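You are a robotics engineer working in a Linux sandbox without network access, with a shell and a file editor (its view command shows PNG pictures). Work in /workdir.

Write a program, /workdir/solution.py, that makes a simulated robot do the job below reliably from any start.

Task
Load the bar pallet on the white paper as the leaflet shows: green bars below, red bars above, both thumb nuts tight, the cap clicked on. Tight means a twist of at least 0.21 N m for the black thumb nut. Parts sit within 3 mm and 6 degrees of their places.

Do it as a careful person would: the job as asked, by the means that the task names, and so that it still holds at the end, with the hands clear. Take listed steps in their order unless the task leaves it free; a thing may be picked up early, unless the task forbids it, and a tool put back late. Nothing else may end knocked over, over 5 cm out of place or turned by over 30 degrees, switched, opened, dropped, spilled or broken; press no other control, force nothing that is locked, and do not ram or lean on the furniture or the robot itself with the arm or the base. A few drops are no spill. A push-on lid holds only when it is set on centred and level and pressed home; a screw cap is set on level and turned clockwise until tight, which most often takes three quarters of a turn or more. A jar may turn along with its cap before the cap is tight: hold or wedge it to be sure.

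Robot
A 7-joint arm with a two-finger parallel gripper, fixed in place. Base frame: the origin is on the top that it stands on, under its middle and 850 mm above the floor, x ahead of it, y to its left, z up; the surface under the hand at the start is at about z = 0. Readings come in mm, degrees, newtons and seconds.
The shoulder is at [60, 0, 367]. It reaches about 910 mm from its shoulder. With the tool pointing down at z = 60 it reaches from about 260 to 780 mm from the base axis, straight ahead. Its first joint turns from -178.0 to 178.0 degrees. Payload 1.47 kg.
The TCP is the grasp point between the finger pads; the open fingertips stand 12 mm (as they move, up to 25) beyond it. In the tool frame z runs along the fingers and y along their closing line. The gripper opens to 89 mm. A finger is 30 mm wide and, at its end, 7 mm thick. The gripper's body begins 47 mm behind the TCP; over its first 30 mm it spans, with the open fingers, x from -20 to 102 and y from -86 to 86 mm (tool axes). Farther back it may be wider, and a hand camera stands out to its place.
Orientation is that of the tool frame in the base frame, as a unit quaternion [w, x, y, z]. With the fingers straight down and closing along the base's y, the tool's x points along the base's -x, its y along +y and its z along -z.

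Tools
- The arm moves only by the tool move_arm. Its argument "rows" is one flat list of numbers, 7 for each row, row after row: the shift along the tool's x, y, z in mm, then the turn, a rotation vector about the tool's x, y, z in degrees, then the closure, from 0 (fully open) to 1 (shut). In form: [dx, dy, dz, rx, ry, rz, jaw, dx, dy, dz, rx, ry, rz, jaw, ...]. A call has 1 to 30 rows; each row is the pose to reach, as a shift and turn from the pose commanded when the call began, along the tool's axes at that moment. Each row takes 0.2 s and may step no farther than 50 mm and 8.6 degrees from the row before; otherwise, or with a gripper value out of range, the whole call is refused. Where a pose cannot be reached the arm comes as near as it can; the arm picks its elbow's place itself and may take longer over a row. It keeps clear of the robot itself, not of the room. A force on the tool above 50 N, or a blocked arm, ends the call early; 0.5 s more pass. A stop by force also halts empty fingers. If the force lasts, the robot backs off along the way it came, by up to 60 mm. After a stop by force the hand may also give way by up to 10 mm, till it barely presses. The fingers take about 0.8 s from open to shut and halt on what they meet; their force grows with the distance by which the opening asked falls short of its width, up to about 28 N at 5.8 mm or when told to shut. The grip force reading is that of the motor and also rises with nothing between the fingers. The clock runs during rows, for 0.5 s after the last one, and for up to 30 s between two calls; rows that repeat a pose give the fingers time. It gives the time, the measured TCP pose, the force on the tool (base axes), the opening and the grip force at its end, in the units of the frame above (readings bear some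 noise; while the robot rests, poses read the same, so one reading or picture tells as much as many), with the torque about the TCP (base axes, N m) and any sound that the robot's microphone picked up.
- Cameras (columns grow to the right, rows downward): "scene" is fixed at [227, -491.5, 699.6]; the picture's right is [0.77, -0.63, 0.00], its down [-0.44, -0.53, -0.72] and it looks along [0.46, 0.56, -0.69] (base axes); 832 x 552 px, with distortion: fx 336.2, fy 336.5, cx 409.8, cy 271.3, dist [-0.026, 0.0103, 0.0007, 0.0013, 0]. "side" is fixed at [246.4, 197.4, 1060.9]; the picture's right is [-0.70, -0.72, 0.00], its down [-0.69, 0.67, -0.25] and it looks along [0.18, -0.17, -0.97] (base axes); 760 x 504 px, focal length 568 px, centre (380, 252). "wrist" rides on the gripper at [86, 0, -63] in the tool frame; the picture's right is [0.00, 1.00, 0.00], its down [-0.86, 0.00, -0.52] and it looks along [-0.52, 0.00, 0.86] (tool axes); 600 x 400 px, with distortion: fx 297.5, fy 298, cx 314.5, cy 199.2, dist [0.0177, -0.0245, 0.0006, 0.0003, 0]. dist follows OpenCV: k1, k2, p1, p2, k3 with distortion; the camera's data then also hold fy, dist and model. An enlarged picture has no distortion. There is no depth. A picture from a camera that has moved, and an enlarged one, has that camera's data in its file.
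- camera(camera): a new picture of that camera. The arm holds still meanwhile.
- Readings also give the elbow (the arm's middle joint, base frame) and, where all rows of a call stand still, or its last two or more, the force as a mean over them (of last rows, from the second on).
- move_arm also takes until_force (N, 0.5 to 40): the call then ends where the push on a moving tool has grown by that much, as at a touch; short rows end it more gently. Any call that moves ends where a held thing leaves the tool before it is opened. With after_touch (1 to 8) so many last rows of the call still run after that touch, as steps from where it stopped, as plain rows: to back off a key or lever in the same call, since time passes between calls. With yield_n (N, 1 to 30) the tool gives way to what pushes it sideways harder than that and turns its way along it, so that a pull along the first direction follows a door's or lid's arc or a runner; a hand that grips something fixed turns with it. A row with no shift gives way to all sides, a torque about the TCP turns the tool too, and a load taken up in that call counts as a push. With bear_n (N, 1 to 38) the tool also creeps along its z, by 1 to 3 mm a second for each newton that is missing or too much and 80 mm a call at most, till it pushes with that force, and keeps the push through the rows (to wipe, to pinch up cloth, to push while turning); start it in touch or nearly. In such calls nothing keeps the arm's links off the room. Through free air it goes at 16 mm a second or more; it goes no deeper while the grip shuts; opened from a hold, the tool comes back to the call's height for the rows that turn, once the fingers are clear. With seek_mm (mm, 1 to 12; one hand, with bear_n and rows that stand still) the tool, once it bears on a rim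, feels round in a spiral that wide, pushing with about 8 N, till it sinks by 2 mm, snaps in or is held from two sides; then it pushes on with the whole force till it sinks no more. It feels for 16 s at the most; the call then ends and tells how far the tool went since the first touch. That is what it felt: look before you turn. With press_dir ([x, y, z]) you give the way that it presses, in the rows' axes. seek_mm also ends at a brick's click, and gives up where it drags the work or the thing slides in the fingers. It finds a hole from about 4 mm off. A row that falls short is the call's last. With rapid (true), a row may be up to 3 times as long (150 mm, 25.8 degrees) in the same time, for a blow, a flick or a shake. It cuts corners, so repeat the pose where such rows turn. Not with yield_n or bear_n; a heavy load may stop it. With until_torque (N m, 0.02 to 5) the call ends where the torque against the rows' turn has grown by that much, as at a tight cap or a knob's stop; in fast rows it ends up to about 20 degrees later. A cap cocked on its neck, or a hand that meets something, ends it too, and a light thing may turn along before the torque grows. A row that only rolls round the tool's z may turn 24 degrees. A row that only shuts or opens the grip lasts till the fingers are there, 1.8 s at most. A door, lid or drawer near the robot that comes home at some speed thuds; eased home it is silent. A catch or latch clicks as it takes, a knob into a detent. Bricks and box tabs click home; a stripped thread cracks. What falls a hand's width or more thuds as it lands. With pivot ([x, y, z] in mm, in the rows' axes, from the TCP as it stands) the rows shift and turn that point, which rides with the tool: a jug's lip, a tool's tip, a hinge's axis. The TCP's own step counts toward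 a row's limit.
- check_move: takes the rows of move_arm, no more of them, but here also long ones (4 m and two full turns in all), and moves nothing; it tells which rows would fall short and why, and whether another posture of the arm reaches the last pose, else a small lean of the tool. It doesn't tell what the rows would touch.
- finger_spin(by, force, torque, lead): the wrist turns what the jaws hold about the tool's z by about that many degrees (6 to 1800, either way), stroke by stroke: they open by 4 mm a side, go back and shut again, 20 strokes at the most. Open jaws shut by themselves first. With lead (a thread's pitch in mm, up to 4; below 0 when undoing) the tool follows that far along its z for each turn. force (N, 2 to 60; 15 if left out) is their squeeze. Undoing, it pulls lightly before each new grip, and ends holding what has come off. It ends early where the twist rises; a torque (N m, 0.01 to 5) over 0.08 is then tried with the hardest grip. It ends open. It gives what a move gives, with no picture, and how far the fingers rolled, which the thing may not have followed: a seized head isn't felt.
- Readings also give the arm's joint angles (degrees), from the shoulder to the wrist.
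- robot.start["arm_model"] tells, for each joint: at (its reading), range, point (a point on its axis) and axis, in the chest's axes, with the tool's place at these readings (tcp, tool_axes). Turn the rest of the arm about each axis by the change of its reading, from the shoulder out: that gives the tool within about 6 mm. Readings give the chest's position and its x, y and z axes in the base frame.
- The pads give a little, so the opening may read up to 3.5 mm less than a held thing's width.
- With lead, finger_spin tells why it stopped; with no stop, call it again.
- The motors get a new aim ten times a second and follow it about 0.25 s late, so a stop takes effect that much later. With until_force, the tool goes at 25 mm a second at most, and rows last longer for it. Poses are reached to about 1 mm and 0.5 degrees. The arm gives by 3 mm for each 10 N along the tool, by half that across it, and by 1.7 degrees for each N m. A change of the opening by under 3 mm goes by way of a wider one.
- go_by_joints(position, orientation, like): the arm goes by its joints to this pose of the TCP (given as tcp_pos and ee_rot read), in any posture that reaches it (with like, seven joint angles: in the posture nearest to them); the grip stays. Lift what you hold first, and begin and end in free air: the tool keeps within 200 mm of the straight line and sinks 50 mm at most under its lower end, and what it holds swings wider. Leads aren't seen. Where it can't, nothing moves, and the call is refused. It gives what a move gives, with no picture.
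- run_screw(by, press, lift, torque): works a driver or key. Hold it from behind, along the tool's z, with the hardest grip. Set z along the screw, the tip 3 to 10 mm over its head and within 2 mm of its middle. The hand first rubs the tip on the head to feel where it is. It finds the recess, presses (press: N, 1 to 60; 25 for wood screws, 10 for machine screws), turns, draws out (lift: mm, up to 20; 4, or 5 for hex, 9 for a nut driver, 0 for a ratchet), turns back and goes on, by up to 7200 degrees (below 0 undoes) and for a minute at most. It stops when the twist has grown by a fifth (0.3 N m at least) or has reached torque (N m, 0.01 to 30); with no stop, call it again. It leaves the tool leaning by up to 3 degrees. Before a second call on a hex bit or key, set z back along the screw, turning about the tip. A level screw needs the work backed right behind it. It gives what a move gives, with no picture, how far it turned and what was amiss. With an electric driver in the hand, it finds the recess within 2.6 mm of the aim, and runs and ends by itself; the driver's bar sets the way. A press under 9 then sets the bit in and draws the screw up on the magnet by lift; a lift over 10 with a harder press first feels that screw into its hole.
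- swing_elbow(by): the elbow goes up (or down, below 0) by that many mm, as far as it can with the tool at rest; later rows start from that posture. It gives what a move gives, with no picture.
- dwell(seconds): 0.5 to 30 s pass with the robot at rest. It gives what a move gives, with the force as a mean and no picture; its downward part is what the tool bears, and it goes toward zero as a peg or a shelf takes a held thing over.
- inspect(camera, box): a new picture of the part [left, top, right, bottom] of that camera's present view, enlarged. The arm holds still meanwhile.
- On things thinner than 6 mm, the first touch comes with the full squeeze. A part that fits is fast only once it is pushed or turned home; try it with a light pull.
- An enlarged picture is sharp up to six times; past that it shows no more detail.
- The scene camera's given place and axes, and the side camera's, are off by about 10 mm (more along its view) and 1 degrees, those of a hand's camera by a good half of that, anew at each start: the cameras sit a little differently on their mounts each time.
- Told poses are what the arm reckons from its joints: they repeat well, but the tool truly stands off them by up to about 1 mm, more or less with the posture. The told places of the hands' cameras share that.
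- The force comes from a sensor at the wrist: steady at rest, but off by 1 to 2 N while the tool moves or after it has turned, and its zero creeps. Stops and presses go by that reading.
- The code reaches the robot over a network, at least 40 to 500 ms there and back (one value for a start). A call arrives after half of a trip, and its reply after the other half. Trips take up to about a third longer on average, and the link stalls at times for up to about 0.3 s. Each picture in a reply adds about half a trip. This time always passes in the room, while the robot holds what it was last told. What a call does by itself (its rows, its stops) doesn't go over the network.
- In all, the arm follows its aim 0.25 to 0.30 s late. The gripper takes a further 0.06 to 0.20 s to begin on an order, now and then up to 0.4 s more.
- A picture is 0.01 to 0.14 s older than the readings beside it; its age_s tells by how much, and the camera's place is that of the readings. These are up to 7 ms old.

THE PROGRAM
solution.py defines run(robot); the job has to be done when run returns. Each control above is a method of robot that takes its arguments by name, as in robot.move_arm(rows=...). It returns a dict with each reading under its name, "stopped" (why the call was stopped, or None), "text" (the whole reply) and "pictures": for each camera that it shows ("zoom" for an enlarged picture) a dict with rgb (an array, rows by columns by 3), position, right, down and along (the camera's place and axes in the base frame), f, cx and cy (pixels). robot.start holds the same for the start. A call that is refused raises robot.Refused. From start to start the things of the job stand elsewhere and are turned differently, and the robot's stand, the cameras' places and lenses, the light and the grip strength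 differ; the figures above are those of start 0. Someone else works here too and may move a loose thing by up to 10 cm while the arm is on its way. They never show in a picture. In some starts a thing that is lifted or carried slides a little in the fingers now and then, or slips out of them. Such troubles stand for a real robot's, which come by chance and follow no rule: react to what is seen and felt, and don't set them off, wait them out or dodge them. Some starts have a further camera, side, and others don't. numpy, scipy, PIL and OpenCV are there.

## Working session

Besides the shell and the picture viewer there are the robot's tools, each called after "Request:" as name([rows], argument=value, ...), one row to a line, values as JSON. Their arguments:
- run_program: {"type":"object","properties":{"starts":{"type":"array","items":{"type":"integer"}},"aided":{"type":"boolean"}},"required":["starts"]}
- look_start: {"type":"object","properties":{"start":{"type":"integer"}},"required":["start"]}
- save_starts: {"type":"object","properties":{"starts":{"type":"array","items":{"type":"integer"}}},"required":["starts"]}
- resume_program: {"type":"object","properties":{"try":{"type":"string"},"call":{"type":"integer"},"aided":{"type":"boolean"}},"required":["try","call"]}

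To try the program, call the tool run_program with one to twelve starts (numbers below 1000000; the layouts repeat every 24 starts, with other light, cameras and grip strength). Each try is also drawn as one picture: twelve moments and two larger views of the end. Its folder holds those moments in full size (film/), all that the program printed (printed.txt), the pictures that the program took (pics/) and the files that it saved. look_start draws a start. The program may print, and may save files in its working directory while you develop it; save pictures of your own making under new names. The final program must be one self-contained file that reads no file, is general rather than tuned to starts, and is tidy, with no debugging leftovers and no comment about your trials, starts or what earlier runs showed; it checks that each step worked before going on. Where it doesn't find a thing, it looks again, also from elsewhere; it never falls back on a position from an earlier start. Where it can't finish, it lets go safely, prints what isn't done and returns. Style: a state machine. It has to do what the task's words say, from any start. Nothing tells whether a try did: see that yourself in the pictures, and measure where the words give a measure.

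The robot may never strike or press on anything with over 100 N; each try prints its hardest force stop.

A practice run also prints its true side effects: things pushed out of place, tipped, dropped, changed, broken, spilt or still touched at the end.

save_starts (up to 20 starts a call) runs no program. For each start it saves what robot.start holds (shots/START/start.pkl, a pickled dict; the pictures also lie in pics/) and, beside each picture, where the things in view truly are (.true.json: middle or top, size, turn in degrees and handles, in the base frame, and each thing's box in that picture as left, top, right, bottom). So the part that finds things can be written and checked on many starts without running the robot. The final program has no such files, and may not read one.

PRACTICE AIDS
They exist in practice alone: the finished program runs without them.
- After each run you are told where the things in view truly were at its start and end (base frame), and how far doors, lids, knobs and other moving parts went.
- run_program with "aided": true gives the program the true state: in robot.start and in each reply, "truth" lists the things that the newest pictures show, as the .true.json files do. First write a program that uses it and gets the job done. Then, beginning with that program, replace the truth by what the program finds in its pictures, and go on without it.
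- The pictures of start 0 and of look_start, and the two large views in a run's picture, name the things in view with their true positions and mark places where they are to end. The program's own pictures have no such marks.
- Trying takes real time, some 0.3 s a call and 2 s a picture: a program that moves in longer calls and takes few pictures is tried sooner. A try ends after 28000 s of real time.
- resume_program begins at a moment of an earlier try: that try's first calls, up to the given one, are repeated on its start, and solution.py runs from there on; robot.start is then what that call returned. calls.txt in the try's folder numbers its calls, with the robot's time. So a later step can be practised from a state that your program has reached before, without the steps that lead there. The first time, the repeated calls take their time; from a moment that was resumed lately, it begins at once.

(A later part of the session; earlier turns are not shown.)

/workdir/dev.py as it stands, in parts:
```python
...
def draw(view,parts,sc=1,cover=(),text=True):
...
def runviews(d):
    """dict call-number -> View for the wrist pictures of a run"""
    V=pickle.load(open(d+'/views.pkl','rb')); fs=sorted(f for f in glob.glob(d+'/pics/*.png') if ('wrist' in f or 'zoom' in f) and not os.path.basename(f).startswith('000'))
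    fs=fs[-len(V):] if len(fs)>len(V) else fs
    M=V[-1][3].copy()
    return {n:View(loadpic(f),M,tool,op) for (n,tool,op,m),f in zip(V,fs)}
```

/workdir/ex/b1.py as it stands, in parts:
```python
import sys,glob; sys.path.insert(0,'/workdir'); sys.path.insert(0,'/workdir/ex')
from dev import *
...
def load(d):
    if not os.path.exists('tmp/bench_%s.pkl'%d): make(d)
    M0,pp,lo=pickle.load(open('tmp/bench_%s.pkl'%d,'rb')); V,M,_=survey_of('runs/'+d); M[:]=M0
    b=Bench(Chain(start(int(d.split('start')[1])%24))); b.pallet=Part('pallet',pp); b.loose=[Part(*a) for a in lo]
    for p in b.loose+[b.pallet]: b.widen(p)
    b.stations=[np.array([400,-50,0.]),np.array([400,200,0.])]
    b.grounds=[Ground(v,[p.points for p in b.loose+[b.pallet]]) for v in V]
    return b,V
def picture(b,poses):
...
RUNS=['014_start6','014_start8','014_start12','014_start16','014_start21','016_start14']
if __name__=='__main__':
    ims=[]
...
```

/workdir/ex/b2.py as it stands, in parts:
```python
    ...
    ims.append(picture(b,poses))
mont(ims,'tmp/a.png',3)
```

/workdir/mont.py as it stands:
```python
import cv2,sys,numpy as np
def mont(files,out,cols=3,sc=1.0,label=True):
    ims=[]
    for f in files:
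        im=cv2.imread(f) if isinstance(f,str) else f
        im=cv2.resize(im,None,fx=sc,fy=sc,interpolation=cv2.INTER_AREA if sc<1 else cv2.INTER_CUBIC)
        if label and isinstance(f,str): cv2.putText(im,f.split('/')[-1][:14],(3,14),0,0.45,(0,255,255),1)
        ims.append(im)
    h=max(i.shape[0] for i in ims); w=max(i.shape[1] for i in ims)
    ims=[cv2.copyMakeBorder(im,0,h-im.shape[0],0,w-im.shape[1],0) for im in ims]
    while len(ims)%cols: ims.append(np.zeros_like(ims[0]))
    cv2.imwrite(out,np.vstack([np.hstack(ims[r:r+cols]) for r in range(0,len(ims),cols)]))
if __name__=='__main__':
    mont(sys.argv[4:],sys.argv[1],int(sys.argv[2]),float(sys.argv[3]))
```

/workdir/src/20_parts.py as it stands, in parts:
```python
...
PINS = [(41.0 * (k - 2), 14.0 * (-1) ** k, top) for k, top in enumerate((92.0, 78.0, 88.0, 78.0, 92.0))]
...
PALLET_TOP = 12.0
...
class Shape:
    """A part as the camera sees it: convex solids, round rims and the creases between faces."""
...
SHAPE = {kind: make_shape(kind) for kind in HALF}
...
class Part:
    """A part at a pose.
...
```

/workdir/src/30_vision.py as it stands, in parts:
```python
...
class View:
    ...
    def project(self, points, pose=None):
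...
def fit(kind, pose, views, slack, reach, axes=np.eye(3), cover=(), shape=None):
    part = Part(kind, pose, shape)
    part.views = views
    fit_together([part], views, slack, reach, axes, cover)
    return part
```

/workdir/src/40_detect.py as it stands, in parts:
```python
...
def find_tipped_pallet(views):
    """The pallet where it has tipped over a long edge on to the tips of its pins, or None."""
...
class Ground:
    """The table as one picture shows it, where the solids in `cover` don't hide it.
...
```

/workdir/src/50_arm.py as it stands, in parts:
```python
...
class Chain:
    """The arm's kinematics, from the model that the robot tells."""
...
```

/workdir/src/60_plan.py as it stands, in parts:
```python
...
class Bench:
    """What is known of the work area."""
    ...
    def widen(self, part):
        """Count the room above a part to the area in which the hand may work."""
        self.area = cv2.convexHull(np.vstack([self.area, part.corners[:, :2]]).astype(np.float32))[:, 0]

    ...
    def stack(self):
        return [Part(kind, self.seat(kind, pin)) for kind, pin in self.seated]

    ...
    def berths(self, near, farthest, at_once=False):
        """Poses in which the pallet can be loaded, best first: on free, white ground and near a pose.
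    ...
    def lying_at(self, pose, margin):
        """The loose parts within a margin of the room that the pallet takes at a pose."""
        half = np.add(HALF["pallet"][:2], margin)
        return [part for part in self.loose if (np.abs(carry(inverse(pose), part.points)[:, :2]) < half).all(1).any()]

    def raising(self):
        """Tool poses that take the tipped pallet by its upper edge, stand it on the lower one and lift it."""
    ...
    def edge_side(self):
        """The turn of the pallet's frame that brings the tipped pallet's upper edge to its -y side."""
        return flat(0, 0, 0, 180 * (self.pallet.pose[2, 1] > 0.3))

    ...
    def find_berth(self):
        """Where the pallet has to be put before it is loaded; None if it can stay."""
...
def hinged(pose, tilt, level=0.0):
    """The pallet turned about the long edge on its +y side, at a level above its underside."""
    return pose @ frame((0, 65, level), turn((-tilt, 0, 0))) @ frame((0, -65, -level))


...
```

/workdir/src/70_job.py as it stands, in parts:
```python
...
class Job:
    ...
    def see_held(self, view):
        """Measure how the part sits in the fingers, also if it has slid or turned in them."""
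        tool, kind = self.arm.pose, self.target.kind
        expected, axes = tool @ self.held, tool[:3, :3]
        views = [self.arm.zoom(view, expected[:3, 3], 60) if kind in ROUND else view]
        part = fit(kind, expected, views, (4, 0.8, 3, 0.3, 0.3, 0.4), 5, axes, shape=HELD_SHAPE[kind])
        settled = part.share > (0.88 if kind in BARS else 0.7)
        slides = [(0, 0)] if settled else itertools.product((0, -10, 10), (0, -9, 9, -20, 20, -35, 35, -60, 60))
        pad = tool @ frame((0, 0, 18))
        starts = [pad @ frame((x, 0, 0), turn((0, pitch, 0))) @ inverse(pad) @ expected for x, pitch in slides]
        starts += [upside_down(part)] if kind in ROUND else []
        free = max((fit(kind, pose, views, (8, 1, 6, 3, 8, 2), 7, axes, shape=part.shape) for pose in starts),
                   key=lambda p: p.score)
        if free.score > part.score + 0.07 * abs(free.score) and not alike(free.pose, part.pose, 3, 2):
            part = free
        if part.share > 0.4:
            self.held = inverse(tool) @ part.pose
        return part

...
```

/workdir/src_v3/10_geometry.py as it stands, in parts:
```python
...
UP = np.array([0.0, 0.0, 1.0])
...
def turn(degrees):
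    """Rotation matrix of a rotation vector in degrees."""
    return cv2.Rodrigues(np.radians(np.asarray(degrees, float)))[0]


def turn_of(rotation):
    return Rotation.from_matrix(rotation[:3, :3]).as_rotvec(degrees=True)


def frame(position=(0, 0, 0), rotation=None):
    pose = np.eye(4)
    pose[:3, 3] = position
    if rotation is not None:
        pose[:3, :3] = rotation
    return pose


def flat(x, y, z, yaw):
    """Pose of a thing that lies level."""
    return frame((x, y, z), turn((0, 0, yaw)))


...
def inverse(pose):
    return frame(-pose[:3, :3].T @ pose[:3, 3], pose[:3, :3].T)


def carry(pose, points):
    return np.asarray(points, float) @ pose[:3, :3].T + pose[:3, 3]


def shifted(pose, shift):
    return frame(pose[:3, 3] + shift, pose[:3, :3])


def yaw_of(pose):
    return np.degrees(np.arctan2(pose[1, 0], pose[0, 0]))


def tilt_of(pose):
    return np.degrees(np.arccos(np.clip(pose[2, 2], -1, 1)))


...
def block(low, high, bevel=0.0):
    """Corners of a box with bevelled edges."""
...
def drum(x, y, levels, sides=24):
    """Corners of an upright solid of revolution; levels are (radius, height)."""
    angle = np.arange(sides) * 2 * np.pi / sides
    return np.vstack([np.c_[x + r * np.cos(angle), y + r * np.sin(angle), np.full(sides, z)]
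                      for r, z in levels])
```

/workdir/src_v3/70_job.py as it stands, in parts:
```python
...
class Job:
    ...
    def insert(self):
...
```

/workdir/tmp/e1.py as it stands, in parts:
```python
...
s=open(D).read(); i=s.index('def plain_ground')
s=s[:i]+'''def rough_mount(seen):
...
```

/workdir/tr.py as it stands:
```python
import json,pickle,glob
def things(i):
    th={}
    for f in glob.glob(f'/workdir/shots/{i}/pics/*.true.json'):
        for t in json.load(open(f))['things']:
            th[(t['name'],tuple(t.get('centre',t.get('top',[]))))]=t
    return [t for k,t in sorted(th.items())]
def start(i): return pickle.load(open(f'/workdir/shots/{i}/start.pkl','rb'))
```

View /workdir/tmp/b.png

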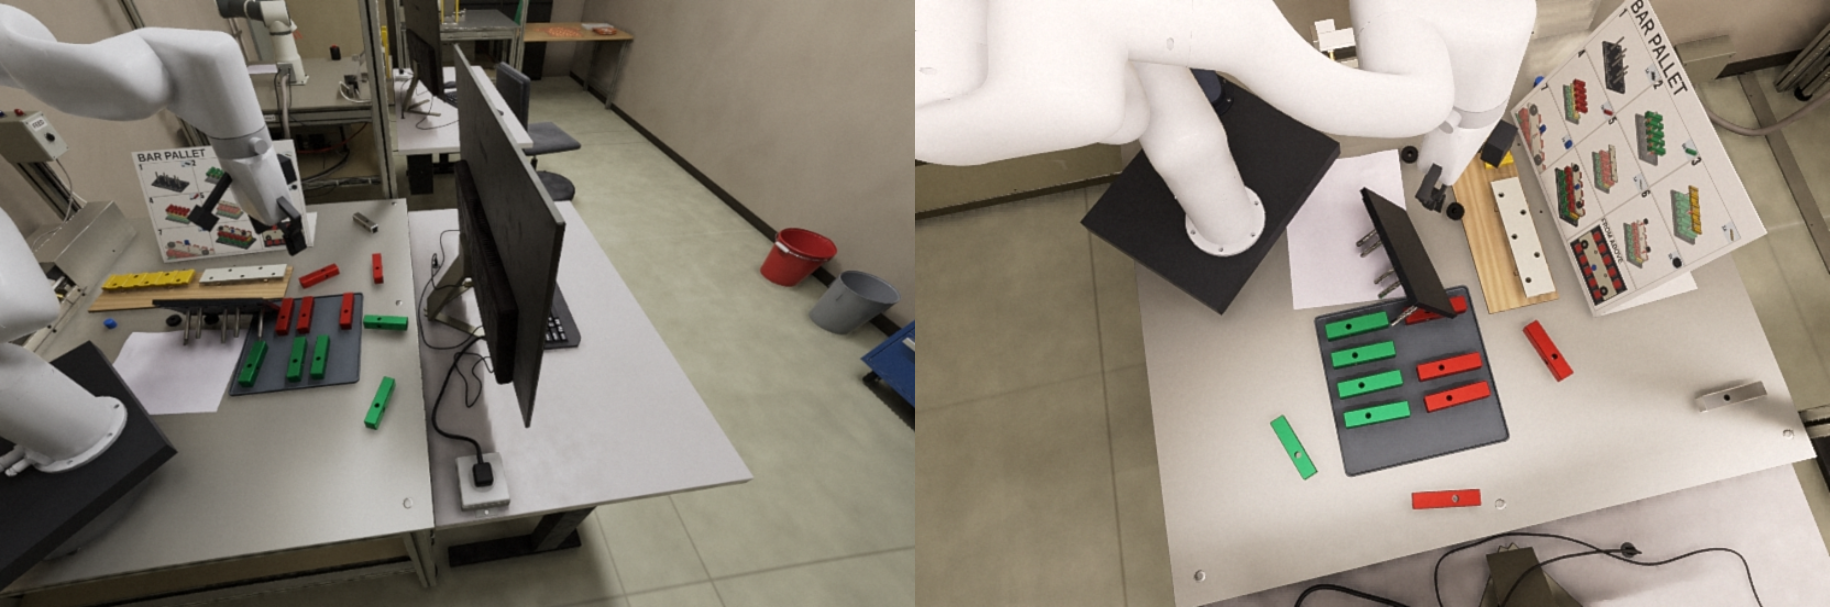

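```bash
cd /workdir && for s in 45 40; do echo == $s; awk '/^RAISE/{n++} n==1' runs/018_start$s/log.txt | awk '/^SURVEY/{exit} {print}' | cut -c1-200; done; cat src/40_detect.py | sed -n '/^class Ground/,$p'
```

```text
== 45
RAISE 
   #30 70s go_by_ [347.4  99.9 226.9] F [0.5 0.2 0.1] o 88.8  [ 17 -24   2 158   1  46  72]  
   #31 72s go_by_ [297.9 108.3 227.1] F [0.2 0.  0.3] o 88.8  [ 28 -39   2 169  -9  46  72]  
   #33 camera {'camera': 'wrist'}
   #34 76s move_a [298.  108.2 227. ] F [0.5 0.  0.3] o 56.0    
   #35 78s move_a [303.  103.7 176.6] F [0.3 0.1 0.1] o 56.0    
   #36 81s move_a [308.5 100.7 136.9] F [ 0.   0.1 -0.4] o 56.0 {'until_force': 6}   
   #37 83s move_a [308.5 100.6 137.3] F [-0.7 -1.   0.9] o 22.8    
   #38 86s move_a [344.9 154.7 158.4] F [-2.2  0.5 -4.5] o 16.0    
   #39 88s move_a [345.9 154.6 225.2] F [  0.1   0.  -12.5] o 16.0    
LAY pallet
   #40 90s move_a [305.8 153.5 224.9] F [  0.1   0.  -12.4] o 16.0    
   #42 camera {'camera': 'wrist'}
   #43 94s move_a [345.8 154.6 224.4] F [ -0.1   0.  -12.4] o 16.0    
   #45 camera {'camera': 'wrist'}
   #46 99s move_a [386.8 155.5 225. ] F [ -0.1  -0.1 -12.2] o 16.0    
   #48 camera {'camera': 'wrist'}
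   #49 107s go_by_ [379.4 291.2 224.7] F [ -0.2  -0.4 -12.3] o 16.0  [ 29   1  14 134   0  45 154]  
   #50 109s go_by_ [119.4 374.9 226.9] F [ 3.5 -3.9 -7.6] o 16.0  [ 78  -8   3 144   0  44 154]  
   #51 114s move_a [174.2 362.  167.8] F [16.6 -1.7 32.7] o 20.4    
   #52 115s move_a [159.6 354.9 149.2] F [ 2.8  1.  -0.5] o 60.3    
   #53 116s move_a [158.5 353.9 157.2] F [ 1.2  1.5 -3.2] o 60.3    
  berth [269.7 151.    0. ] y143.2 t0.0 pallet [337.2 122.9  76.9] y143.4 t56.7 cpu 4.1
== 40
RAISE red
   #54 108s go_by_ [367.  298.6 200.1] F [0.2 0.4 0.4] o 38.4  [  50    4   -6  136    0   41 -149]  
   #55 110s go_by_ [343.4 122.6 228.8] F [0.6 1.6 0.7] o 38.4  [ 24 -24   0 157   0  46 -80]  
   #56 111s go_by_ [314.  125.4 229.3] F [-0.2  1.5  0.3] o 38.4  [ 32 -30   1 162 -14  48 -80]  
   #58 camera {'camera': 'wrist'}
   #59 114s move_a [314.2 125.4 229.2] F [-0.1  1.4  0.6] o 56.4    
   #60 116s move_a [318.6 118.1 178.4] F [0.  1.5 0.7] o 56.4    
   #61 118s move_a [322.8 112.  139.1] F [ 0.3 -0.1 -0.2] o 56.4 {'until_force': 6}   
   #62 120s move_a [322.6 112.1 139.4] F [ 1.   2.6 -0.2] o 22.3    
   #63 123s move_a [376.1 148.8 160.7] F [-3.7  2.6 -2.7] o 16.1    
   #64 125s move_a [377.3 149.1 224.2] F [ -0.2   0.  -12.9] o 16.1    
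LAY pallet
   #65 127s move_a [339.9 163.3 225.3] F [  0.1  -0.1 -12.3] o 16.1    
   #67 camera {'camera': 'wrist'}
   #68 131s move_a [378.5 149.2 224.9] F [  0.   0. -13.] o 16.1    
   #70 camera {'camera': 'wrist'}
   #71 135s move_a [415.9 135.1 224.4] F [ -0.3  -0.1 -12.9] o 16.1    
   #73 camera {'camera': 'wrist'}
   #74 143s move_a [380.  149.8 167.7] F [-0.7  1.1 -7.6] o 16.1 {'until_force': 10}  STOP stopped in row 15: touchw's line, as far along as the tool got 
   #75 145s move_a [379.6 149.6 167.8] F [-0.9 -0.7 -0.4] o 60.8    
   #76 146s move_a [380.5 149.1 176.3] F [ 0.1 -0.3 -0.1] o 60.5    
  berth [267.7 153.2   0. ] y121.8 t0.0 pallet [359.  120.7  79.5] y122.0 t56.3 cpu 5.2
class Ground:
    """The table as one picture shows it, where the solids in `cover` don't hide it.

    A thing shows by its colour or by the dark line at its foot; a shadow or a sheet of paper doesn't.
    """

    def __init__(self, view, cover):
        chart, near = Overhead(view, 0.0), np.ones((3, 3))
        light = cv2.GaussianBlur(np.log(chart.rgb + 16), (0, 0), 1.0)
        grey = light.mean(2)
        edges = ((cv2.morphologyEx(light - grey[..., None], cv2.MORPH_GRADIENT, near).max(2) > 0.1)
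                 | (cv2.morphologyEx(grey, cv2.MORPH_GRADIENT, near) > 0.6)
                 | (cv2.morphologyEx(grey, cv2.MORPH_BLACKHAT, np.ones((5, 5))) > 0.05))
        seen = chart.known & (view.lookup(view.heights(cover), chart.pixels) <= 0)
        room, sight = (CELL * cv2.distanceTransform(np.pad(mask, 1).astype(np.uint8), cv2.DIST_L2, 3)
                       for mask in (seen & ~edges, seen))
        self.low, self.layers = chart.low, np.array([room, sight, np.pad(light.min(2), 1)])

    def at(self, points):
        """For points: the distance to a thing or an unseen place, that to an unseen place, and the whiteness."""
        cells = np.clip(((points[..., :2] - self.low) / CELL + 1.5).astype(int), 0, np.array(self.layers.shape[:0:-1]) - 1)
        return self.layers[:, cells[..., 1], cells[..., 0]]
```

```bash
cd /workdir && cat src/30_vision.py | sed -n 1,110p; grep -n "camera\|SHIFT\|pallet" runs/018_start38/log.txt | cut -c1-150 | head -30
```

```text
# ---------------------------------------------------------------- pictures and model fitting

class View:
    """One picture with its camera; `mount` corrects the told place of the hand camera."""

    def __init__(self, picture, mount=None, tool=None, opening=None):
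        self.rgb = cv2.GaussianBlur(np.asarray(picture["rgb"], np.float32), (0, 0), 0.6)
        self.height, self.width = self.rgb.shape[:2]
        axes = np.array([picture["right"], picture["down"], picture["along"]], float).T
        self.told = frame(picture["position"], Rotation.from_matrix(axes).as_matrix())
        self.focal = np.array([picture["f"], picture.get("fy", picture["f"])], float)
        self.centre = np.array([picture["cx"], picture["cy"]], float) - 0.5
        self.dist = np.array(picture.get("dist", np.zeros(5)), float)
        self.mount = np.eye(4) if mount is None else mount
        self.tool, self.opening = tool, opening
        self.blocked = np.zeros((self.height, self.width), np.uint8)
        if tool is not None:
            for box in finger_boxes(opening):
                self.paint(self.blocked, carry(tool, block(*box)), 1, self.focal[0] / 100)
            for points in STAND:
                self.paint(self.blocked, points, 1, 1)

    @property
    def pose(self):
        return self.told @ self.mount

    @property
    def eye(self):
        return self.pose[:3, 3]

    def project(self, points, pose=None):
        local = carry(inverse(self.pose if pose is None else pose), points)
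        depth = np.maximum(local[..., 2], 1.0)
        x, y = local[..., 0] / depth, local[..., 1] / depth
        k1, k2, p1, p2 = self.dist[:4]
        r2 = np.minimum(x * x + y * y, 2.6)
        gain = 1 + k1 * r2 + k2 * r2 * r2
        bent = np.stack([x * gain + 2 * p1 * x * y + p2 * (r2 + 2 * x * x),
                         y * gain + 2 * p2 * x * y + p1 * (r2 + 2 * y * y)], -1)
        return bent * self.focal + self.centre

    def rays(self, pixels):
        flat_xy = ((np.asarray(pixels, float).reshape(-1, 1, 2) - self.centre) / self.focal)
        xy = cv2.undistortPoints(flat_xy, np.eye(3), self.dist).reshape(-1, 2)
        return unit(np.c_[xy, np.ones(len(xy))]) @ self.pose[:3, :3].T

    def on_level(self, pixels, z):
        """Where the pixels' rays meet the level z."""
        rays = self.rays(pixels)
        return self.eye + rays * ((z - self.eye[2]) / np.minimum(rays[:, 2:], -1e-3))

    def scale(self, point):
        """Pixels per millimetre at a point."""
        return self.focal[0] / max((np.asarray(point) - self.eye) @ self.pose[:3, 2], 1.0)

    def inside(self, pixels, margin=2):
        u, v = pixels[..., 0], pixels[..., 1]
        return (u >= margin) & (v >= margin) & (u < self.width - 1 - margin) & (v < self.height - 1 - margin)

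    def lookup(self, image, pixels):
        u = np.clip(np.round(pixels[..., 0]).astype(int), 0, self.width - 1)
        v = np.clip(np.round(pixels[..., 1]).astype(int), 0, self.height - 1)
        return image[v, u]

    def sees(self, points, margin=2):
        pixels = self.project(points)
        return self.inside(pixels, margin) & (self.lookup(self.blocked, pixels) == 0)

    def paint(self, image, corners, value, grow):
        """Fill the outline of a convex solid, grown by so many pixels."""
        corners = corners[(corners - self.eye) @ self.pose[:3, 2] > 10]
        if len(corners) < 3:
            return
        hull = cv2.convexHull(np.clip(self.project(corners), -9000, 9000).round().astype(np.int32))
        cv2.fillConvexPoly(image, hull, value)
        cv2.polylines(image, [hull], True, value, max(1, int(2 * grow)))

    def heights(self, cover):
        """For each pixel, the height under which things are hidden by fingers or by `cover`."""
        image = np.full(self.blocked.shape, -99, np.float32)
        for corners in sorted(cover, key=lambda c: c[:, 2].max()):
            self.paint(image, corners, float(corners[:, 2].max()) - 3, 2)
        image[self.blocked > 0] = 9999
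        return image


def cue(rgb, name):
    """How strongly colours show a part's look, from about 0 to 1."""
    r, g, b = rgb[..., 0], rgb[..., 1], rgb[..., 2]
    top = np.maximum(np.maximum(r, g), b) + 12
    if name == "red":
        return (r - np.maximum(g, b) - 0.8 * np.maximum(g - b, 0)) / top
    if name == "green":
        return (g - np.maximum(r, 0.85 * b)) / top
    if name == "blue":
        return (b - np.maximum(r, 0.8 * g)) / top
    if name == "yellow":
        return (np.minimum(g, 1.1 * r) - b - 0.6 * np.maximum(0.75 * r - g, 0)) / top
    return 1 - np.log(top / 12) / 3


def outline(shape, pose, view, heights, spacing=4.0):
    """Visible points of a shape's edges: points (own frame), pixels, outward normals, cues."""
    points, ahead, cues = [], [], []
    for corners, name in shape.solids:
        pixels = np.clip(view.project(carry(pose, corners)), -9000, 9000)
        order = cv2.convexHull(pixels.astype(np.float32), returnPoints=False).ravel()
        order = np.r_[order, order[0]]
        along = np.r_[0, np.cumsum(np.linalg.norm(np.diff(pixels[order], axis=0), axis=1))]
        marks = np.arange(spacing / 2, along[-1], max(spacing, along[-1] / 260))
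2:   #1 camera {'camera': 'scene'}
3:   #2 camera {'camera': 'side'}
7:   #7 camera {'camera': 'wrist'}
9:   #10 camera {'camera': 'wrist'}
10:   #11 inspect {'camera': 'wrist', 'box': [327, 248, 429, 316]}
11:   #12 inspect {'camera': 'wrist', 'box': [292, 200, 394, 268]}
12:   #13 inspect {'camera': 'wrist', 'box': [201, 269, 303, 337]}
13:   #14 inspect {'camera': 'wrist', 'box': [376, 247, 478, 315]}
15:   #17 camera {'camera': 'wrist'}
16:   #18 inspect {'camera': 'wrist', 'box': [193, 108, 295, 176]}
18:   #21 camera {'camera': 'wrist'}
20:   #24 camera {'camera': 'wrist'}
22:   #27 camera {'camera': 'wrist'}
23:  mount [2.8, -7.9, -0.7, -0.3, 0.0, -0.0] pallet ('[331.5  24.1  -0.8] y45.1 t0.2', (0.93), 800)
40:  berth [351.5  12.1   0. ] y45.1 t0.0 pallet [331.5  24.1  -0.8] y45.1 t0.2 cpu 0.4
41:SHIFT 
43:   #30 camera {'camera': 'wrist'}
44:  pallet True [331.7  24.   -0.8] y45.1 t0.2 0.91
54:   #41 camera {'camera': 'wrist'}
55:  pallet True [351.9  12.8  -0.8] y45.0 t0.0 0.93
```

```bash
cd /workdir && cat > ex/p2.py <<'E'
import sys; sys.path.insert(0,'/workdir')
from dev import *
V=runviews('runs/018_start38'); ims=[]
for n,T in ((30,flat(331.7,24,-.8,45.1)),(41,flat(351.9,12.8,-.8,45.0))):
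    v=V[n]
    for z in (14,):
        X,Y=np.meshgrid(np.arange(-125,125,.3),np.arange(75,-75,-.3))
        px=v.project(carry(T,np.stack([X,Y,np.full(X.shape,z)],-1))).astype(np.float32)
        im=cv2.remap(v.rgb,px[...,0],px[...,1],cv2.INTER_CUBIC); im=(255*np.clip(im/150,0,1)**.6).astype(np.uint8)[...,::-1].copy()
        for x in range(-120,121,20): cv2.putText(im,str(x),(int((x+125)/.3)-10,12),0,.4,(0,255,255),1); cv2.line(im,(int((x+125)/.3),14),(int((x+125)/.3),26),(0,255,255))
        for y in range(-60,61,20): cv2.putText(im,str(y),(0,int((75-y)/.3)),0,.4,(0,255,255),1); cv2.line(im,(24,int((75-y)/.3)),(36,int((75-y)/.3)),(0,255,255))
        ims.append(im)
mont(ims,'tmp/a.png',2)
E
python3 ex/p2.py
```

```text
(no output)
```

View /workdir/tmp/a.png

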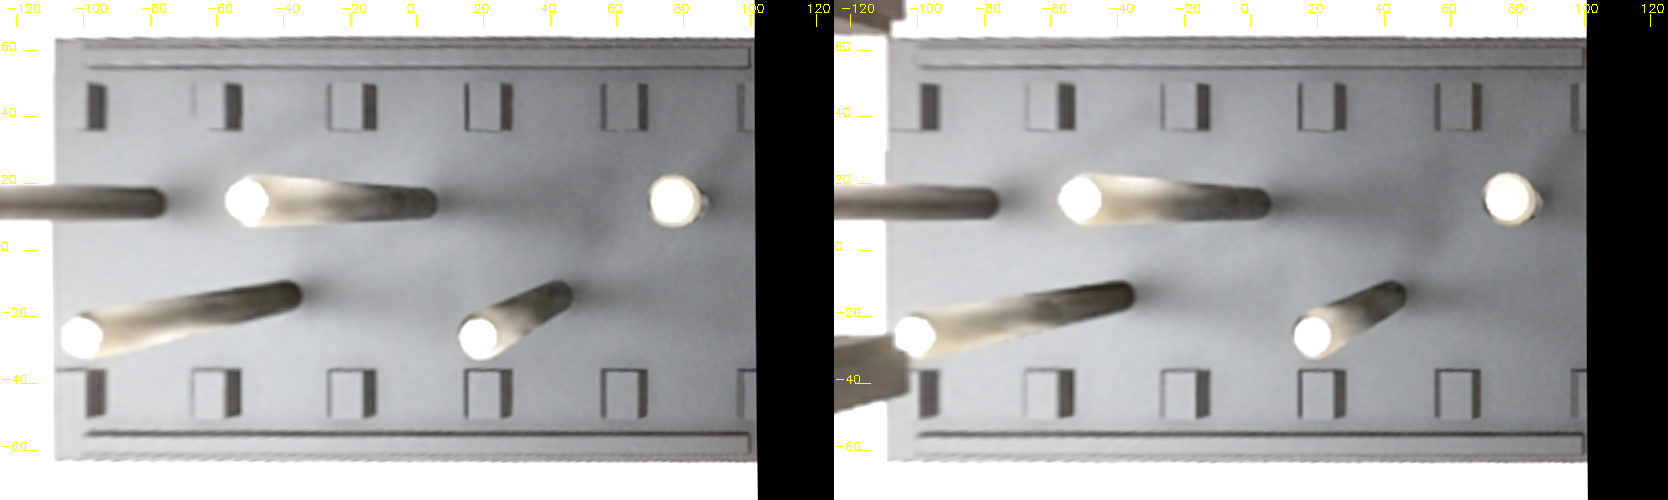

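```bash
cd /workdir && cat > ex/b4.py <<'E'
import sys,re; sys.path.insert(0,'/workdir'); sys.path.insert(0,'/workdir/ex')
from dev import *
from b1 import picture
def pose_of(s):
    m=re.search(r'\[([^\]]*)\] y(\S+) t([-\d.]+)',s); return np.array(m.group(1).split(),float),float(m.group(2)),float(m.group(3))
def at_lay(d):
    f='tmp/lay_%s.pkl'%d; V=runviews('runs/'+d); log=open('runs/'+d+'/log.txt').read().split('\n'); n=int(d.split('start')[1])
    b=Bench(Chain(start(n%24))); lay=next(i for i,l in enumerate(log) if l.startswith('LAY'))
    mi=max(i for i,l in enumerate(log[:lay]) if l.startswith('  mount')); si=max(i for i,l in enumerate(log[:mi]) if l.startswith('SURVEY'))
    cams=lambda a,e:[int(l.split()[0][1:]) for l in log[a:e] if "camera {'camera': 'wrist'" in l]
    views=[V[k] for k in cams(si,mi)]
    if not os.path.exists(f): pickle.dump(find_tipped_pallet(views).pose,open(f,'wb'))
    b.pallet=Part('pallet',pickle.load(open(f,'rb')))
    for l in log[mi+1:]:
        if not l.startswith('    '): break
        p,y,t=pose_of(l); b.loose.append(Part(l.split()[0],flat(*p,y)))
    for p in b.loose+[b.pallet]: b.widen(p)
    b.stations=[np.array([400,-50,0.]),np.array([400,200,0.])]
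    b.grounds=[Ground(v,[p.points for p in b.loose+[b.pallet]]) for v in views]
    b.home=b.find_berth()
    b.loose=[p for p in b.loose if p not in b.lying_at(b.home,14)]
    way=b.raising(); held=inverse(way[-2])@shifted(hinged(b.pallet.pose@b.edge_side(),90-tilt_of(b.pallet.pose),PALLET_TOP),8*UP)
    LV=[V[k] for k in cams(lay,lay+9)]
    return b,held,LV
def past(b,held,LV):
    for view in LV:
        pose=view.tool@held
        cover=[carry(pose,SHAPE['pallet'].corners)]+[carry(pose@b.edge_side(),drum(x,y,[(6,0),(6,z)])) for x,y,z in PINS]
        b.grounds.append(Ground(view,cover+[p.points for p in b.loose]))
if __name__=='__main__':
    ims=[]; ws=[]
    for d in ('018_start30','018_start32','018_start36','018_start40','018_start45'):
        b,held,LV=at_lay(d); past(b,held,LV)
        B=b.berths(b.home,160,True); print(d,b.home[:2,3],yaw_of(b.home),len(B),[(p[:2,3].round(),round(yaw_of(p))) for p in B[:3]])
        ims.append(picture(b,[b.home]+B[:1])); ws.append(LV)
    ims.append(cv2.resize(np.clip(ws[-1][1].rgb,0,255).astype(np.uint8)[...,::-1],(400,267)))
    mont(ims,'tmp/a.png',3,1.3)
    mont([np.clip(v.rgb,0,255).astype(np.uint8)[...,::-1] for w in (ws[0],ws[-1]) for v in w],'tmp/b.png',3,.9)
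E
time python3 ex/b4.py
```

```text
018_start30 [297.07 144.91] 156.31455283298462 14 [(array([197., 229.]), -78), (array([197., 233.]), -72), (array([245., 113.]), -60)]
018_start32 [244.69 181.5 ] 113.40103007600675 6 [(array([241., 130.]), -61), (array([241., 134.]), -67), (array([249., 134.]), -55)]
018_start36 [266.96 164.86] 146.95283117195982 13 [(array([215., 185.]), -69), (array([219., 193.]), -75), (array([227., 201.]), 117)]
018_start40 [267.53 153.19] 121.79955572420752 21 [(array([224., 169.]), -64), (array([204., 209.]), -70), (array([212., 193.]), -70)]
018_start45 [269.58 138.73] 131.46148056194045 11 [(array([242., 123.]), -61), (array([230., 155.]), -67), (array([234., 155.]), -73)]
real	0m24.848s
user	0m24.288s
sys	0m0.504s
```

View /workdir/tmp/a.png

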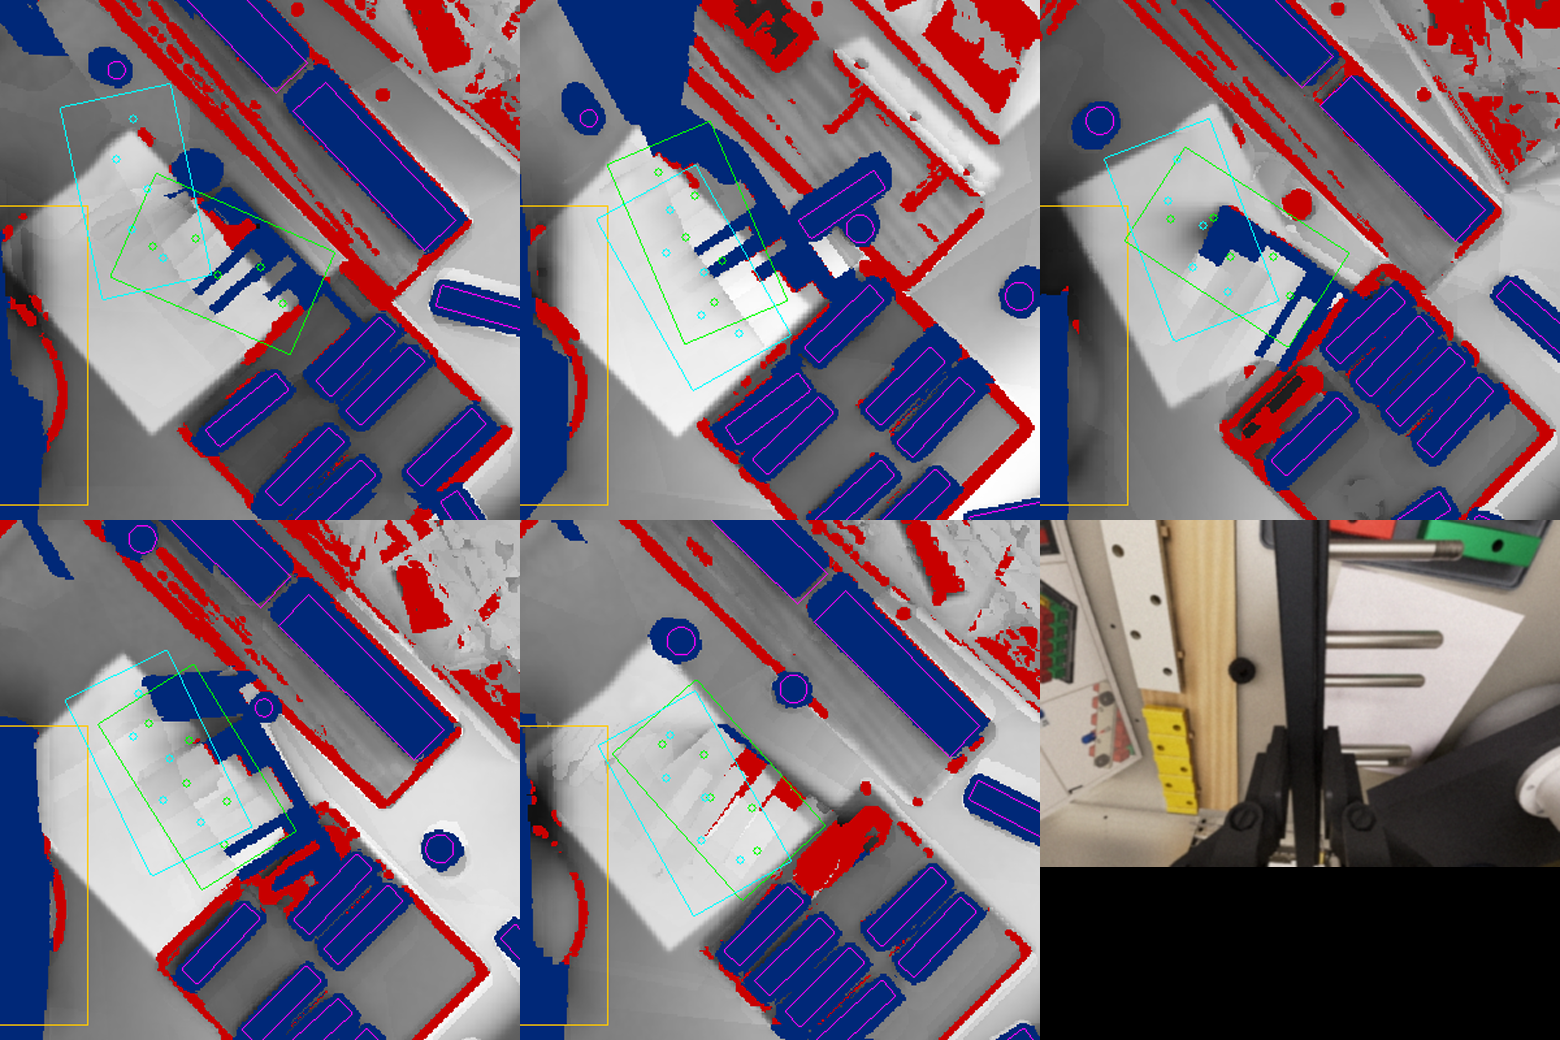

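View /workdir/tmp/b.png

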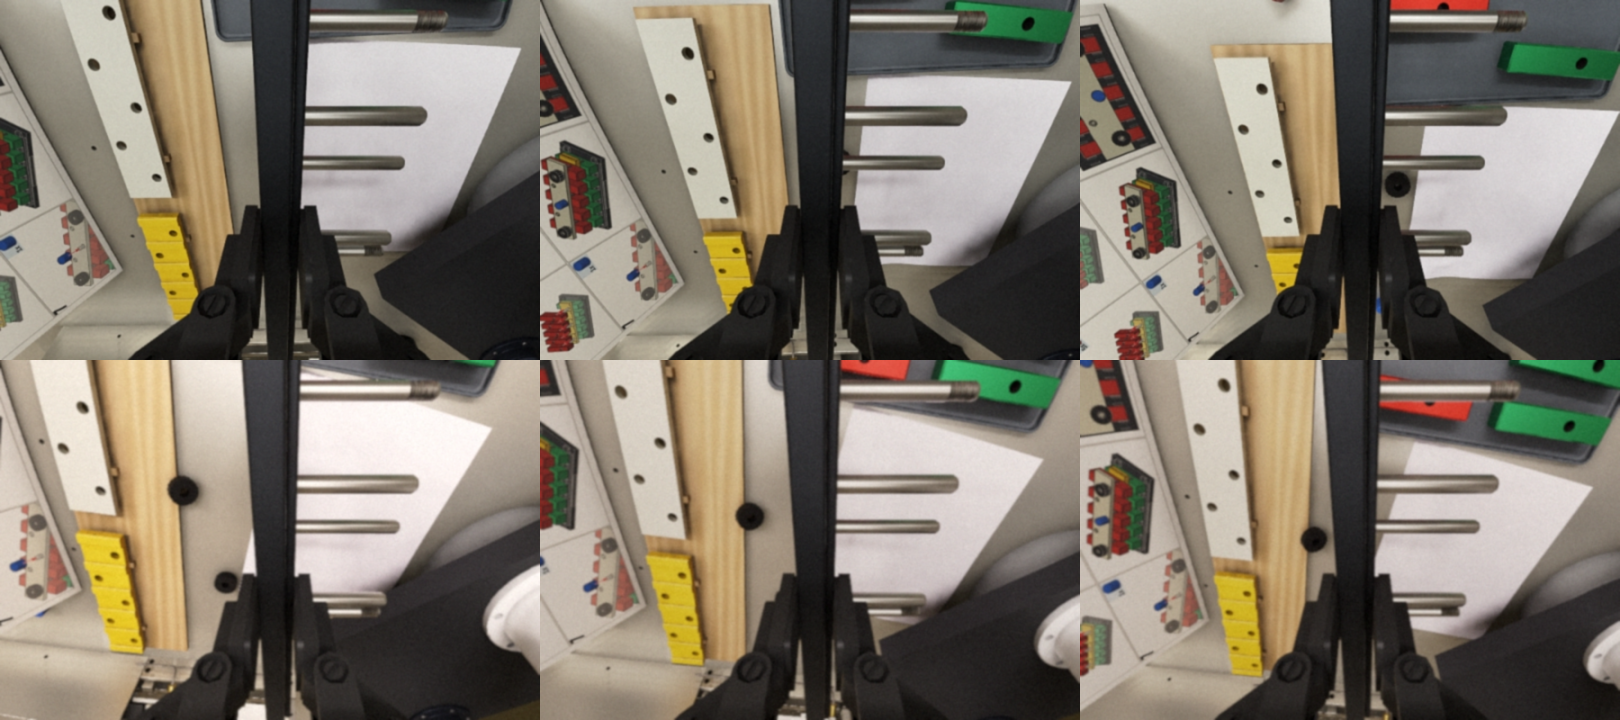

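```bash
cd /workdir && sed -n 110,240p src/30_vision.py; sed -n '/^def find_tipped_pallet/,/^class Ground/p' src/40_detect.py
```

```text
        marks = np.arange(spacing / 2, along[-1], max(spacing, along[-1] / 260))
        side = np.searchsorted(along, marks, "right") - 1
        a, b = corners[order[side]], corners[order[side + 1]]
        spot = a + (b - a) * ((marks - along[side]) / np.diff(along)[side])[:, None]
        points.append(spot)
        ahead.append(spot + 0.1 * unit(b - a))
        cues += [name] * len(spot)
    eye = carry(inverse(pose), view.eye)
    for ends, normals in shape.creases:
        if (normals @ unit(eye - ends.mean(0))).min() > 0.06:
            length = np.linalg.norm(np.diff(view.project(carry(pose, ends)), axis=0))
            spot = np.linspace(*ends, int(np.clip(length / spacing, 1, 90)) + 2)[1:-1]
            points.append(spot)
            ahead.append(spot + 0.1 * unit(ends[1] - ends[0]))
            cues += ["any"] * len(spot)
    for middle, normal, radius, name in shape.rims:
        if unit(eye - middle) @ normal < 0.3:
            continue
        a = unit(np.cross(normal, (0.6, 0.7, 0.3)))
        b = np.cross(a, normal)
        count = int(np.clip(9 * radius * view.scale(carry(pose, middle)) / spacing, 12, 48))
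        angle = np.arange(count)[:, None] * 2 * np.pi / count
        spot = middle + radius * (np.cos(angle) * a + np.sin(angle) * b)
        points.append(spot)
        ahead.append(spot + 0.1 * (np.cos(angle) * b - np.sin(angle) * a))
        cues += [name] * count
    points, ahead = np.vstack(points), np.vstack(ahead)
    pixels = view.project(carry(pose, points))
    tangents = unit(view.project(carry(pose, ahead)) - pixels)
    keep = view.inside(pixels, 3) & (view.lookup(heights, pixels) < carry(pose, points)[:, 2])
    return points[keep], pixels[keep], tangents[keep] @ np.array([[0, -1], [1, 0]]), np.array(cues)[keep]


def find_edges(view, pixels, normals, cues, reach):
    """Offset along each normal to the likeliest edge, and how clear that edge is (0 to 1)."""
    steps = np.arange(-reach - 2.5, reach + 2.51, 0.5)
    line = pixels[:, None] + steps[:, None] * normals[:, None]
    across = (normals @ np.array([[0, 1], [-1, 0]]))[:, None]
    profile = sum(cv2.remap(view.rgb, (line + k * across).astype(np.float32), None, cv2.INTER_LINEAR,
                            borderMode=cv2.BORDER_REPLICATE) for k in (-1, 0, 1)) / 3
    slope = np.linalg.norm(profile[:, 5:-3] - profile[:, 3:-5], axis=2)
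    before, after = profile[:, :-8], profile[:, 8:]
    gate = np.ones_like(slope)
    for name in set(cues) - {"any"}:
        rows = cues == name
        drop = cue(before[rows], name) - cue(after[rows], name)
        gate[rows] = np.clip(drop / (0.1 if name in ("hole", "dark") else 0.2), 0, 1)
    middle = slope[:, 1:-1]
    peak = (middle >= slope[:, :-2]) & (middle > slope[:, 2:])
    offsets = steps[5:-5]
    clear = peak * gate[:, 1:-1] * middle / (middle + 12) * (middle > 3)
    best = np.argmax(clear * np.exp(-0.5 * (offsets / (1.2 * reach)) ** 2), axis=1)
    rows = np.arange(len(best))
    a, b, c = (slope[rows, best + k] for k in range(3))
    fine = 0.25 * (a - c) / np.minimum(a - 2 * b + c, -1e-6)
    return offsets[best] + np.clip(fine, -0.25, 0.25), clear[rows, best]


def nudged(pose, change, axes):
    """A pose shifted along, and turned about, the given axes through its own origin."""
    return frame(pose[:3, 3] + axes @ change[:3], turn(axes @ change[3:6]) @ pose[:3, :3])


def match_edges(shape, pose, view, heights, reach):
    """Pair a shape's outline with edges: misses (pixels), clearness, span and how the misses move."""
    points, pixels, normals, cues = outline(shape, pose, view, heights)
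    if len(points) < 8:
        return None
    span = float(np.clip(np.ceil(max(reach, 0.6) * view.scale(pose[:3, 3])), 2, 60))
    offsets, clear = find_edges(view, pixels, normals, cues, span)
    world = carry(pose, points)
    pull = np.stack([((view.project(world + 0.05 * axis) - pixels) * normals).sum(1) / 0.05 for axis in np.eye(3)], 1)
    return offsets, clear, span, world, pull


def fit_together(parts, views, slack, reach, axes=np.eye(3), cover=(), mount_slack=None):
    """Fit parts to the edges in the views, setting each one's pose and its share of outline on an edge.

    `slack` is how far a pose may be off (mm and degrees, along `axes`) and `reach` how far to look
    for edges at first (mm). With `mount_slack` the hand camera's mount is fitted as well.
    """
    spread = np.maximum(np.r_[np.tile(slack, len(parts)), np.zeros(6) if mount_slack is None else mount_slack], 1e-4)
    state = np.zeros(len(spread))
    first, mount = [part.pose for part in parts], views[0].mount
    first_mount = mount.copy()
    heights = [view.heights(cover) for view in views]
    for narrowing in (1, 1, 0.6, 0.35, 0.2, 0.1, 0):
        found, owners, leeway = [], [], []
        for k, part in enumerate(parts):
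            part.share = part.agreed = part.score = 0.0
            for view, hidden in zip(views, heights):
                match = match_edges(part.shape, part.pose, view, hidden, narrowing * reach)
                if match is None:
                    continue
                offsets, clear, span, world, pull = match
                slopes = np.zeros((len(offsets), len(state)))
                slopes[:, 6 * k:6 * k + 6] = np.c_[pull @ axes, np.radians(np.cross(world - part.middle, pull)) @ axes]
                slopes[:, -6:] = -np.c_[pull @ view.pose[:3, :3],
                                        np.radians(np.cross(world - view.eye, pull)) @ view.pose[:3, :3]]
                found.append((slopes, offsets, clear, np.full(len(clear), span / 4)))
                owners.append(k)
                leeway.append(max(1.0, (0.9 if part.kind == "pallet" else 0.45) * view.scale(part.middle)))
        if not found:
            return
        slopes, offsets, clear, width = (np.concatenate(column) for column in zip(*found))
        step = np.zeros(len(state))
        for soft in (4, 2, 1, 1, 1):
            weight = clear / (1 + ((slopes @ step - offsets) / (soft * width)) ** 2) ** 2 / (1 + width ** 2)
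            normal = slopes.T @ (slopes * weight[:, None]) + np.diag(spread ** -2.0)
            step = np.linalg.solve(normal, slopes.T @ (weight * offsets) - state / spread ** 2)
        state = state + step
        hits = [(np.abs(slopes @ step - offsets) < pixels) & (clear > 0.2)
                for (slopes, offsets, clear, _), pixels in zip(found, leeway)]
        for k, part in enumerate(parts):
            part.pose = nudged(first[k], state[6 * k:6 * k + 6], axes)
            own = [hit for hit, owner in zip(hits, owners) if owner == k]
            shares = [hit.sum() / max(len(hit), 80 if part.kind == "pallet" else 20) for hit in own] or [0.0]
            part.share, part.agreed = max(shares), np.mean(shares)
            part.score = sum(hit.sum() - 0.7 * (~hit).sum() for hit in own)
        if mount_slack is not None:
            mount[:] = first_mount @ frame(state[-6:-3], turn(state[-3:]))


def fit(kind, pose, views, slack, reach, axes=np.eye(3), cover=(), shape=None):
    part = Part(kind, pose, shape)
    part.views = views
    fit_together([part], views, slack, reach, axes, cover)
    return part

def find_tipped_pallet(views):
    """The pallet where it has tipped over a long edge on to the tips of its pins, or None."""
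    slack, starts = (8, 8, 6, 6, 6, 6), []
    for view in views:
        chart = overhead(view, TIPPED[2, 3])
        for pose in chart.matches("pallet", ramp(darkness(chart, 190), 0.5, 0.9), 0.5, np.arange(0, 360, 8), 12, TIPPED)[:2]:
            starts += [pose, flat(*pose[:2, 3], 0, yaw_of(pose) + 180) @ TIPPED]
    rough = [fit("pallet", pose, views, slack, 16) for pose in starts]
    fine = [fit("pallet", pose, views, slack, 5) for part in sorted(rough, key=lambda p: -p.score)[:3]
            for pose in (part.pose, half_turn(part.pose))]
    return max((part for part in fine if part.share > 0.6 and part.agreed > 0.4), key=lambda p: p.score, default=None)


def detect(view, kinds, cover=()):
    return [fit_level(kind, pose, [view], cover) for kind in kinds for pose in guess(view, kind)[:8]]


def rough_mount(seen):
    """Correct the hand camera's mount till sightings of the same parts from different places coincide."""
    seen = [part for part in seen if part.views]
    if not seen:
        return
    mount, first = seen[0].views[0].mount, seen[0].views[0].mount.copy()
    pixels = [part.views[0].project(part.middle) for part in seen]
    slack = np.array([5, 5, 5, 0.6, 0.6, 0.6])

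    def places(change):
        mount[:] = first @ frame(slack[:3] * change[:3], turn(slack[3:] * change[3:]))
        return np.array([part.views[0].on_level(spot, REST_HEIGHT[part.kind])[0] for part, spot in zip(seen, pixels)])

    told = places(np.zeros(6))
    moves = np.stack([places(step) - told for step in np.eye(6)], -1)[:, :2]
    pairs = [(i, j) for (i, a), (j, b) in itertools.combinations(enumerate(seen), 2)
             if a.kind == b.kind and min(a.share, b.share) > 0.7 and a.views[0] is not b.views[0]
             and gap(told[i], told[j]) < 60 and (a.kind in ROUND or abs(a.pose[:3, 0] @ b.pose[:3, 0]) > 0.99)]
    misses = np.array([(told[i] - told[j])[:2] for i, j in pairs]).reshape(-1, 2)
    slopes = np.array([moves[i] - moves[j] for i, j in pairs]).reshape(-1, 2, 6)

    def solved(weights):
        return -np.linalg.solve(np.einsum("p,pki,pkj->ij", weights, slopes, slopes) + 4 * np.eye(6),
                                np.einsum("p,pki,pk->i", weights, slopes, misses))

    def agreement(change, width):
        return 1 / (1 + np.square((misses + slopes @ change) / width).sum(1)) ** 2

    change = max([np.zeros(6)] + [solved(one) for one in np.eye(len(pairs))],
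                 key=lambda c: agreement(c, 6).sum() - c @ c / 20)
    for width in (10, 8, 6, 5, 4):
        change = solved(agreement(change, width))
    for part, place in zip(seen, places(change)):
        part.pose = frame(place, part.pose[:3, :3])


class Ground:
```

```bash
cd /workdir && cat > ex/b5.py <<'E'
import sys,re; sys.path.insert(0,'/workdir'); sys.path.insert(0,'/workdir/ex')
from b4 import *
import dev
pins=[(drum(x,y,[(5,PALLET_TOP),(5,top-2.5),(3.6,top)],16),'any') for x,y,top in PINS]
SH=Shape([(block((-113,-65,0),(113,65,PALLET_TOP),1.5),'dark')]+pins)
ims=[]
for d in ('018_start30','018_start32','018_start36','018_start40','018_start45'):
    b,held,LV=at_lay(d); held=held@b.edge_side()
    for v in LV[:3]:
        pad=v.tool@frame((0,0,18)); exp=v.tool@held
        starts=[pad@frame((0,0,z),turn((0,p,0)))@inverse(pad)@exp for z in (0,8) for p in (0,-6,6)]
        P=max((fit('pallet',s,[v],(4,2,6,2,6,1),7,v.tool[:3,:3],shape=SH) for s in starts),key=lambda p:p.score)
        ch=inverse(v.tool)@P.pose@inverse(held)
        print(d,round(P.share,2),round(P.score),'edge in tool',carry(inverse(v.tool)@P.pose@b.edge_side(),(0,-65,6)).round(1),'expected',carry(held@b.edge_side(),(0,-65,6)).round(1),turn_of(ch).round(1), 'side',yaw_of(b.edge_side()))
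    SHAPE['pallet'],old=SH,SHAPE['pallet']; ims.append(draw(v,[P])); SHAPE['pallet']=old
mont(ims,'tmp/a.png',3,.9)
E
time python3 ex/b5.py
```

```text
018_start30 0.66 206 edge in tool [-0.6  1.1 17. ] expected [-0.   0.   6.9] [ 0.5 -1.1  0.1] side 0.0
018_start30 0.71 244 edge in tool [-0.1  0.6 12.1] expected [-0.   0.   6.9] [1.4 0.1 0. ] side 0.0
018_start30 0.73 262 edge in tool [ 0.2  0.6 11.4] expected [-0.   0.   6.9] [ 1.2 -0.3  0. ] side 0.0
018_start32 0.67 183 edge in tool [ 3.1  0.2 -1.5] expected [0.  0.  6.9] [ 3.5  2.2 -0.1] side 0.0
018_start32 0.65 183 edge in tool [ 1.2 -1.2 12.1] expected [0.  0.  6.9] [ 0.2  0.5 -0. ] side 0.0
018_start32 0.72 220 edge in tool [2.1 1.5 7.8] expected [0.  0.  6.9] [ 5.1 -0.3  0.1] side 0.0
018_start36 0.7 234 edge in tool [-0.5 -0.9 12.4] expected [ 0.  -0.   6.9] [-1.4 -0.1 -0.1] side 0.0
018_start36 0.65 197 edge in tool [-0.6  0.7 13.9] expected [ 0.  -0.   6.9] [-0.4  0.5 -1.1] side 0.0
018_start36 0.68 197 edge in tool [1.5 1.7 0. ] expected [ 0.  -0.   6.9] [ 1.1  6.1 -0.6] side 0.0
018_start40 0.76 285 edge in tool [-0.8  0.9 12.7] expected [-0.   0.   6.9] [-0.6 -0.   0.3] side 0.0
018_start40 0.78 299 edge in tool [-1.1  0.9 11.9] expected [-0.   0.   6.9] [-0.8  0.   0.2] side 0.0
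018_start40 0.75 276 edge in tool [-1.4  1.3 11.7] expected [-0.   0.   6.9] [-0.8  0.1  0.2] side 0.0
018_start45 0.5 66 edge in tool [-0.3  0.3 -5.7] expected [0.  0.  6.9] [-0.9  0.9 -0. ] side 0.0
018_start45 0.5 68 edge in tool [ 1.6 -0.2 -1. ] expected [0.  0.  6.9] [-3.3  0.8  0. ] side 0.0
018_start45 0.52 81 edge in tool [-4.6  0.1 -5.1] expected [0.  0.  6.9] [-1.8  1.2  0. ] side 0.0
real	0m9.931s
user	0m9.867s
sys	0m0.308s
```

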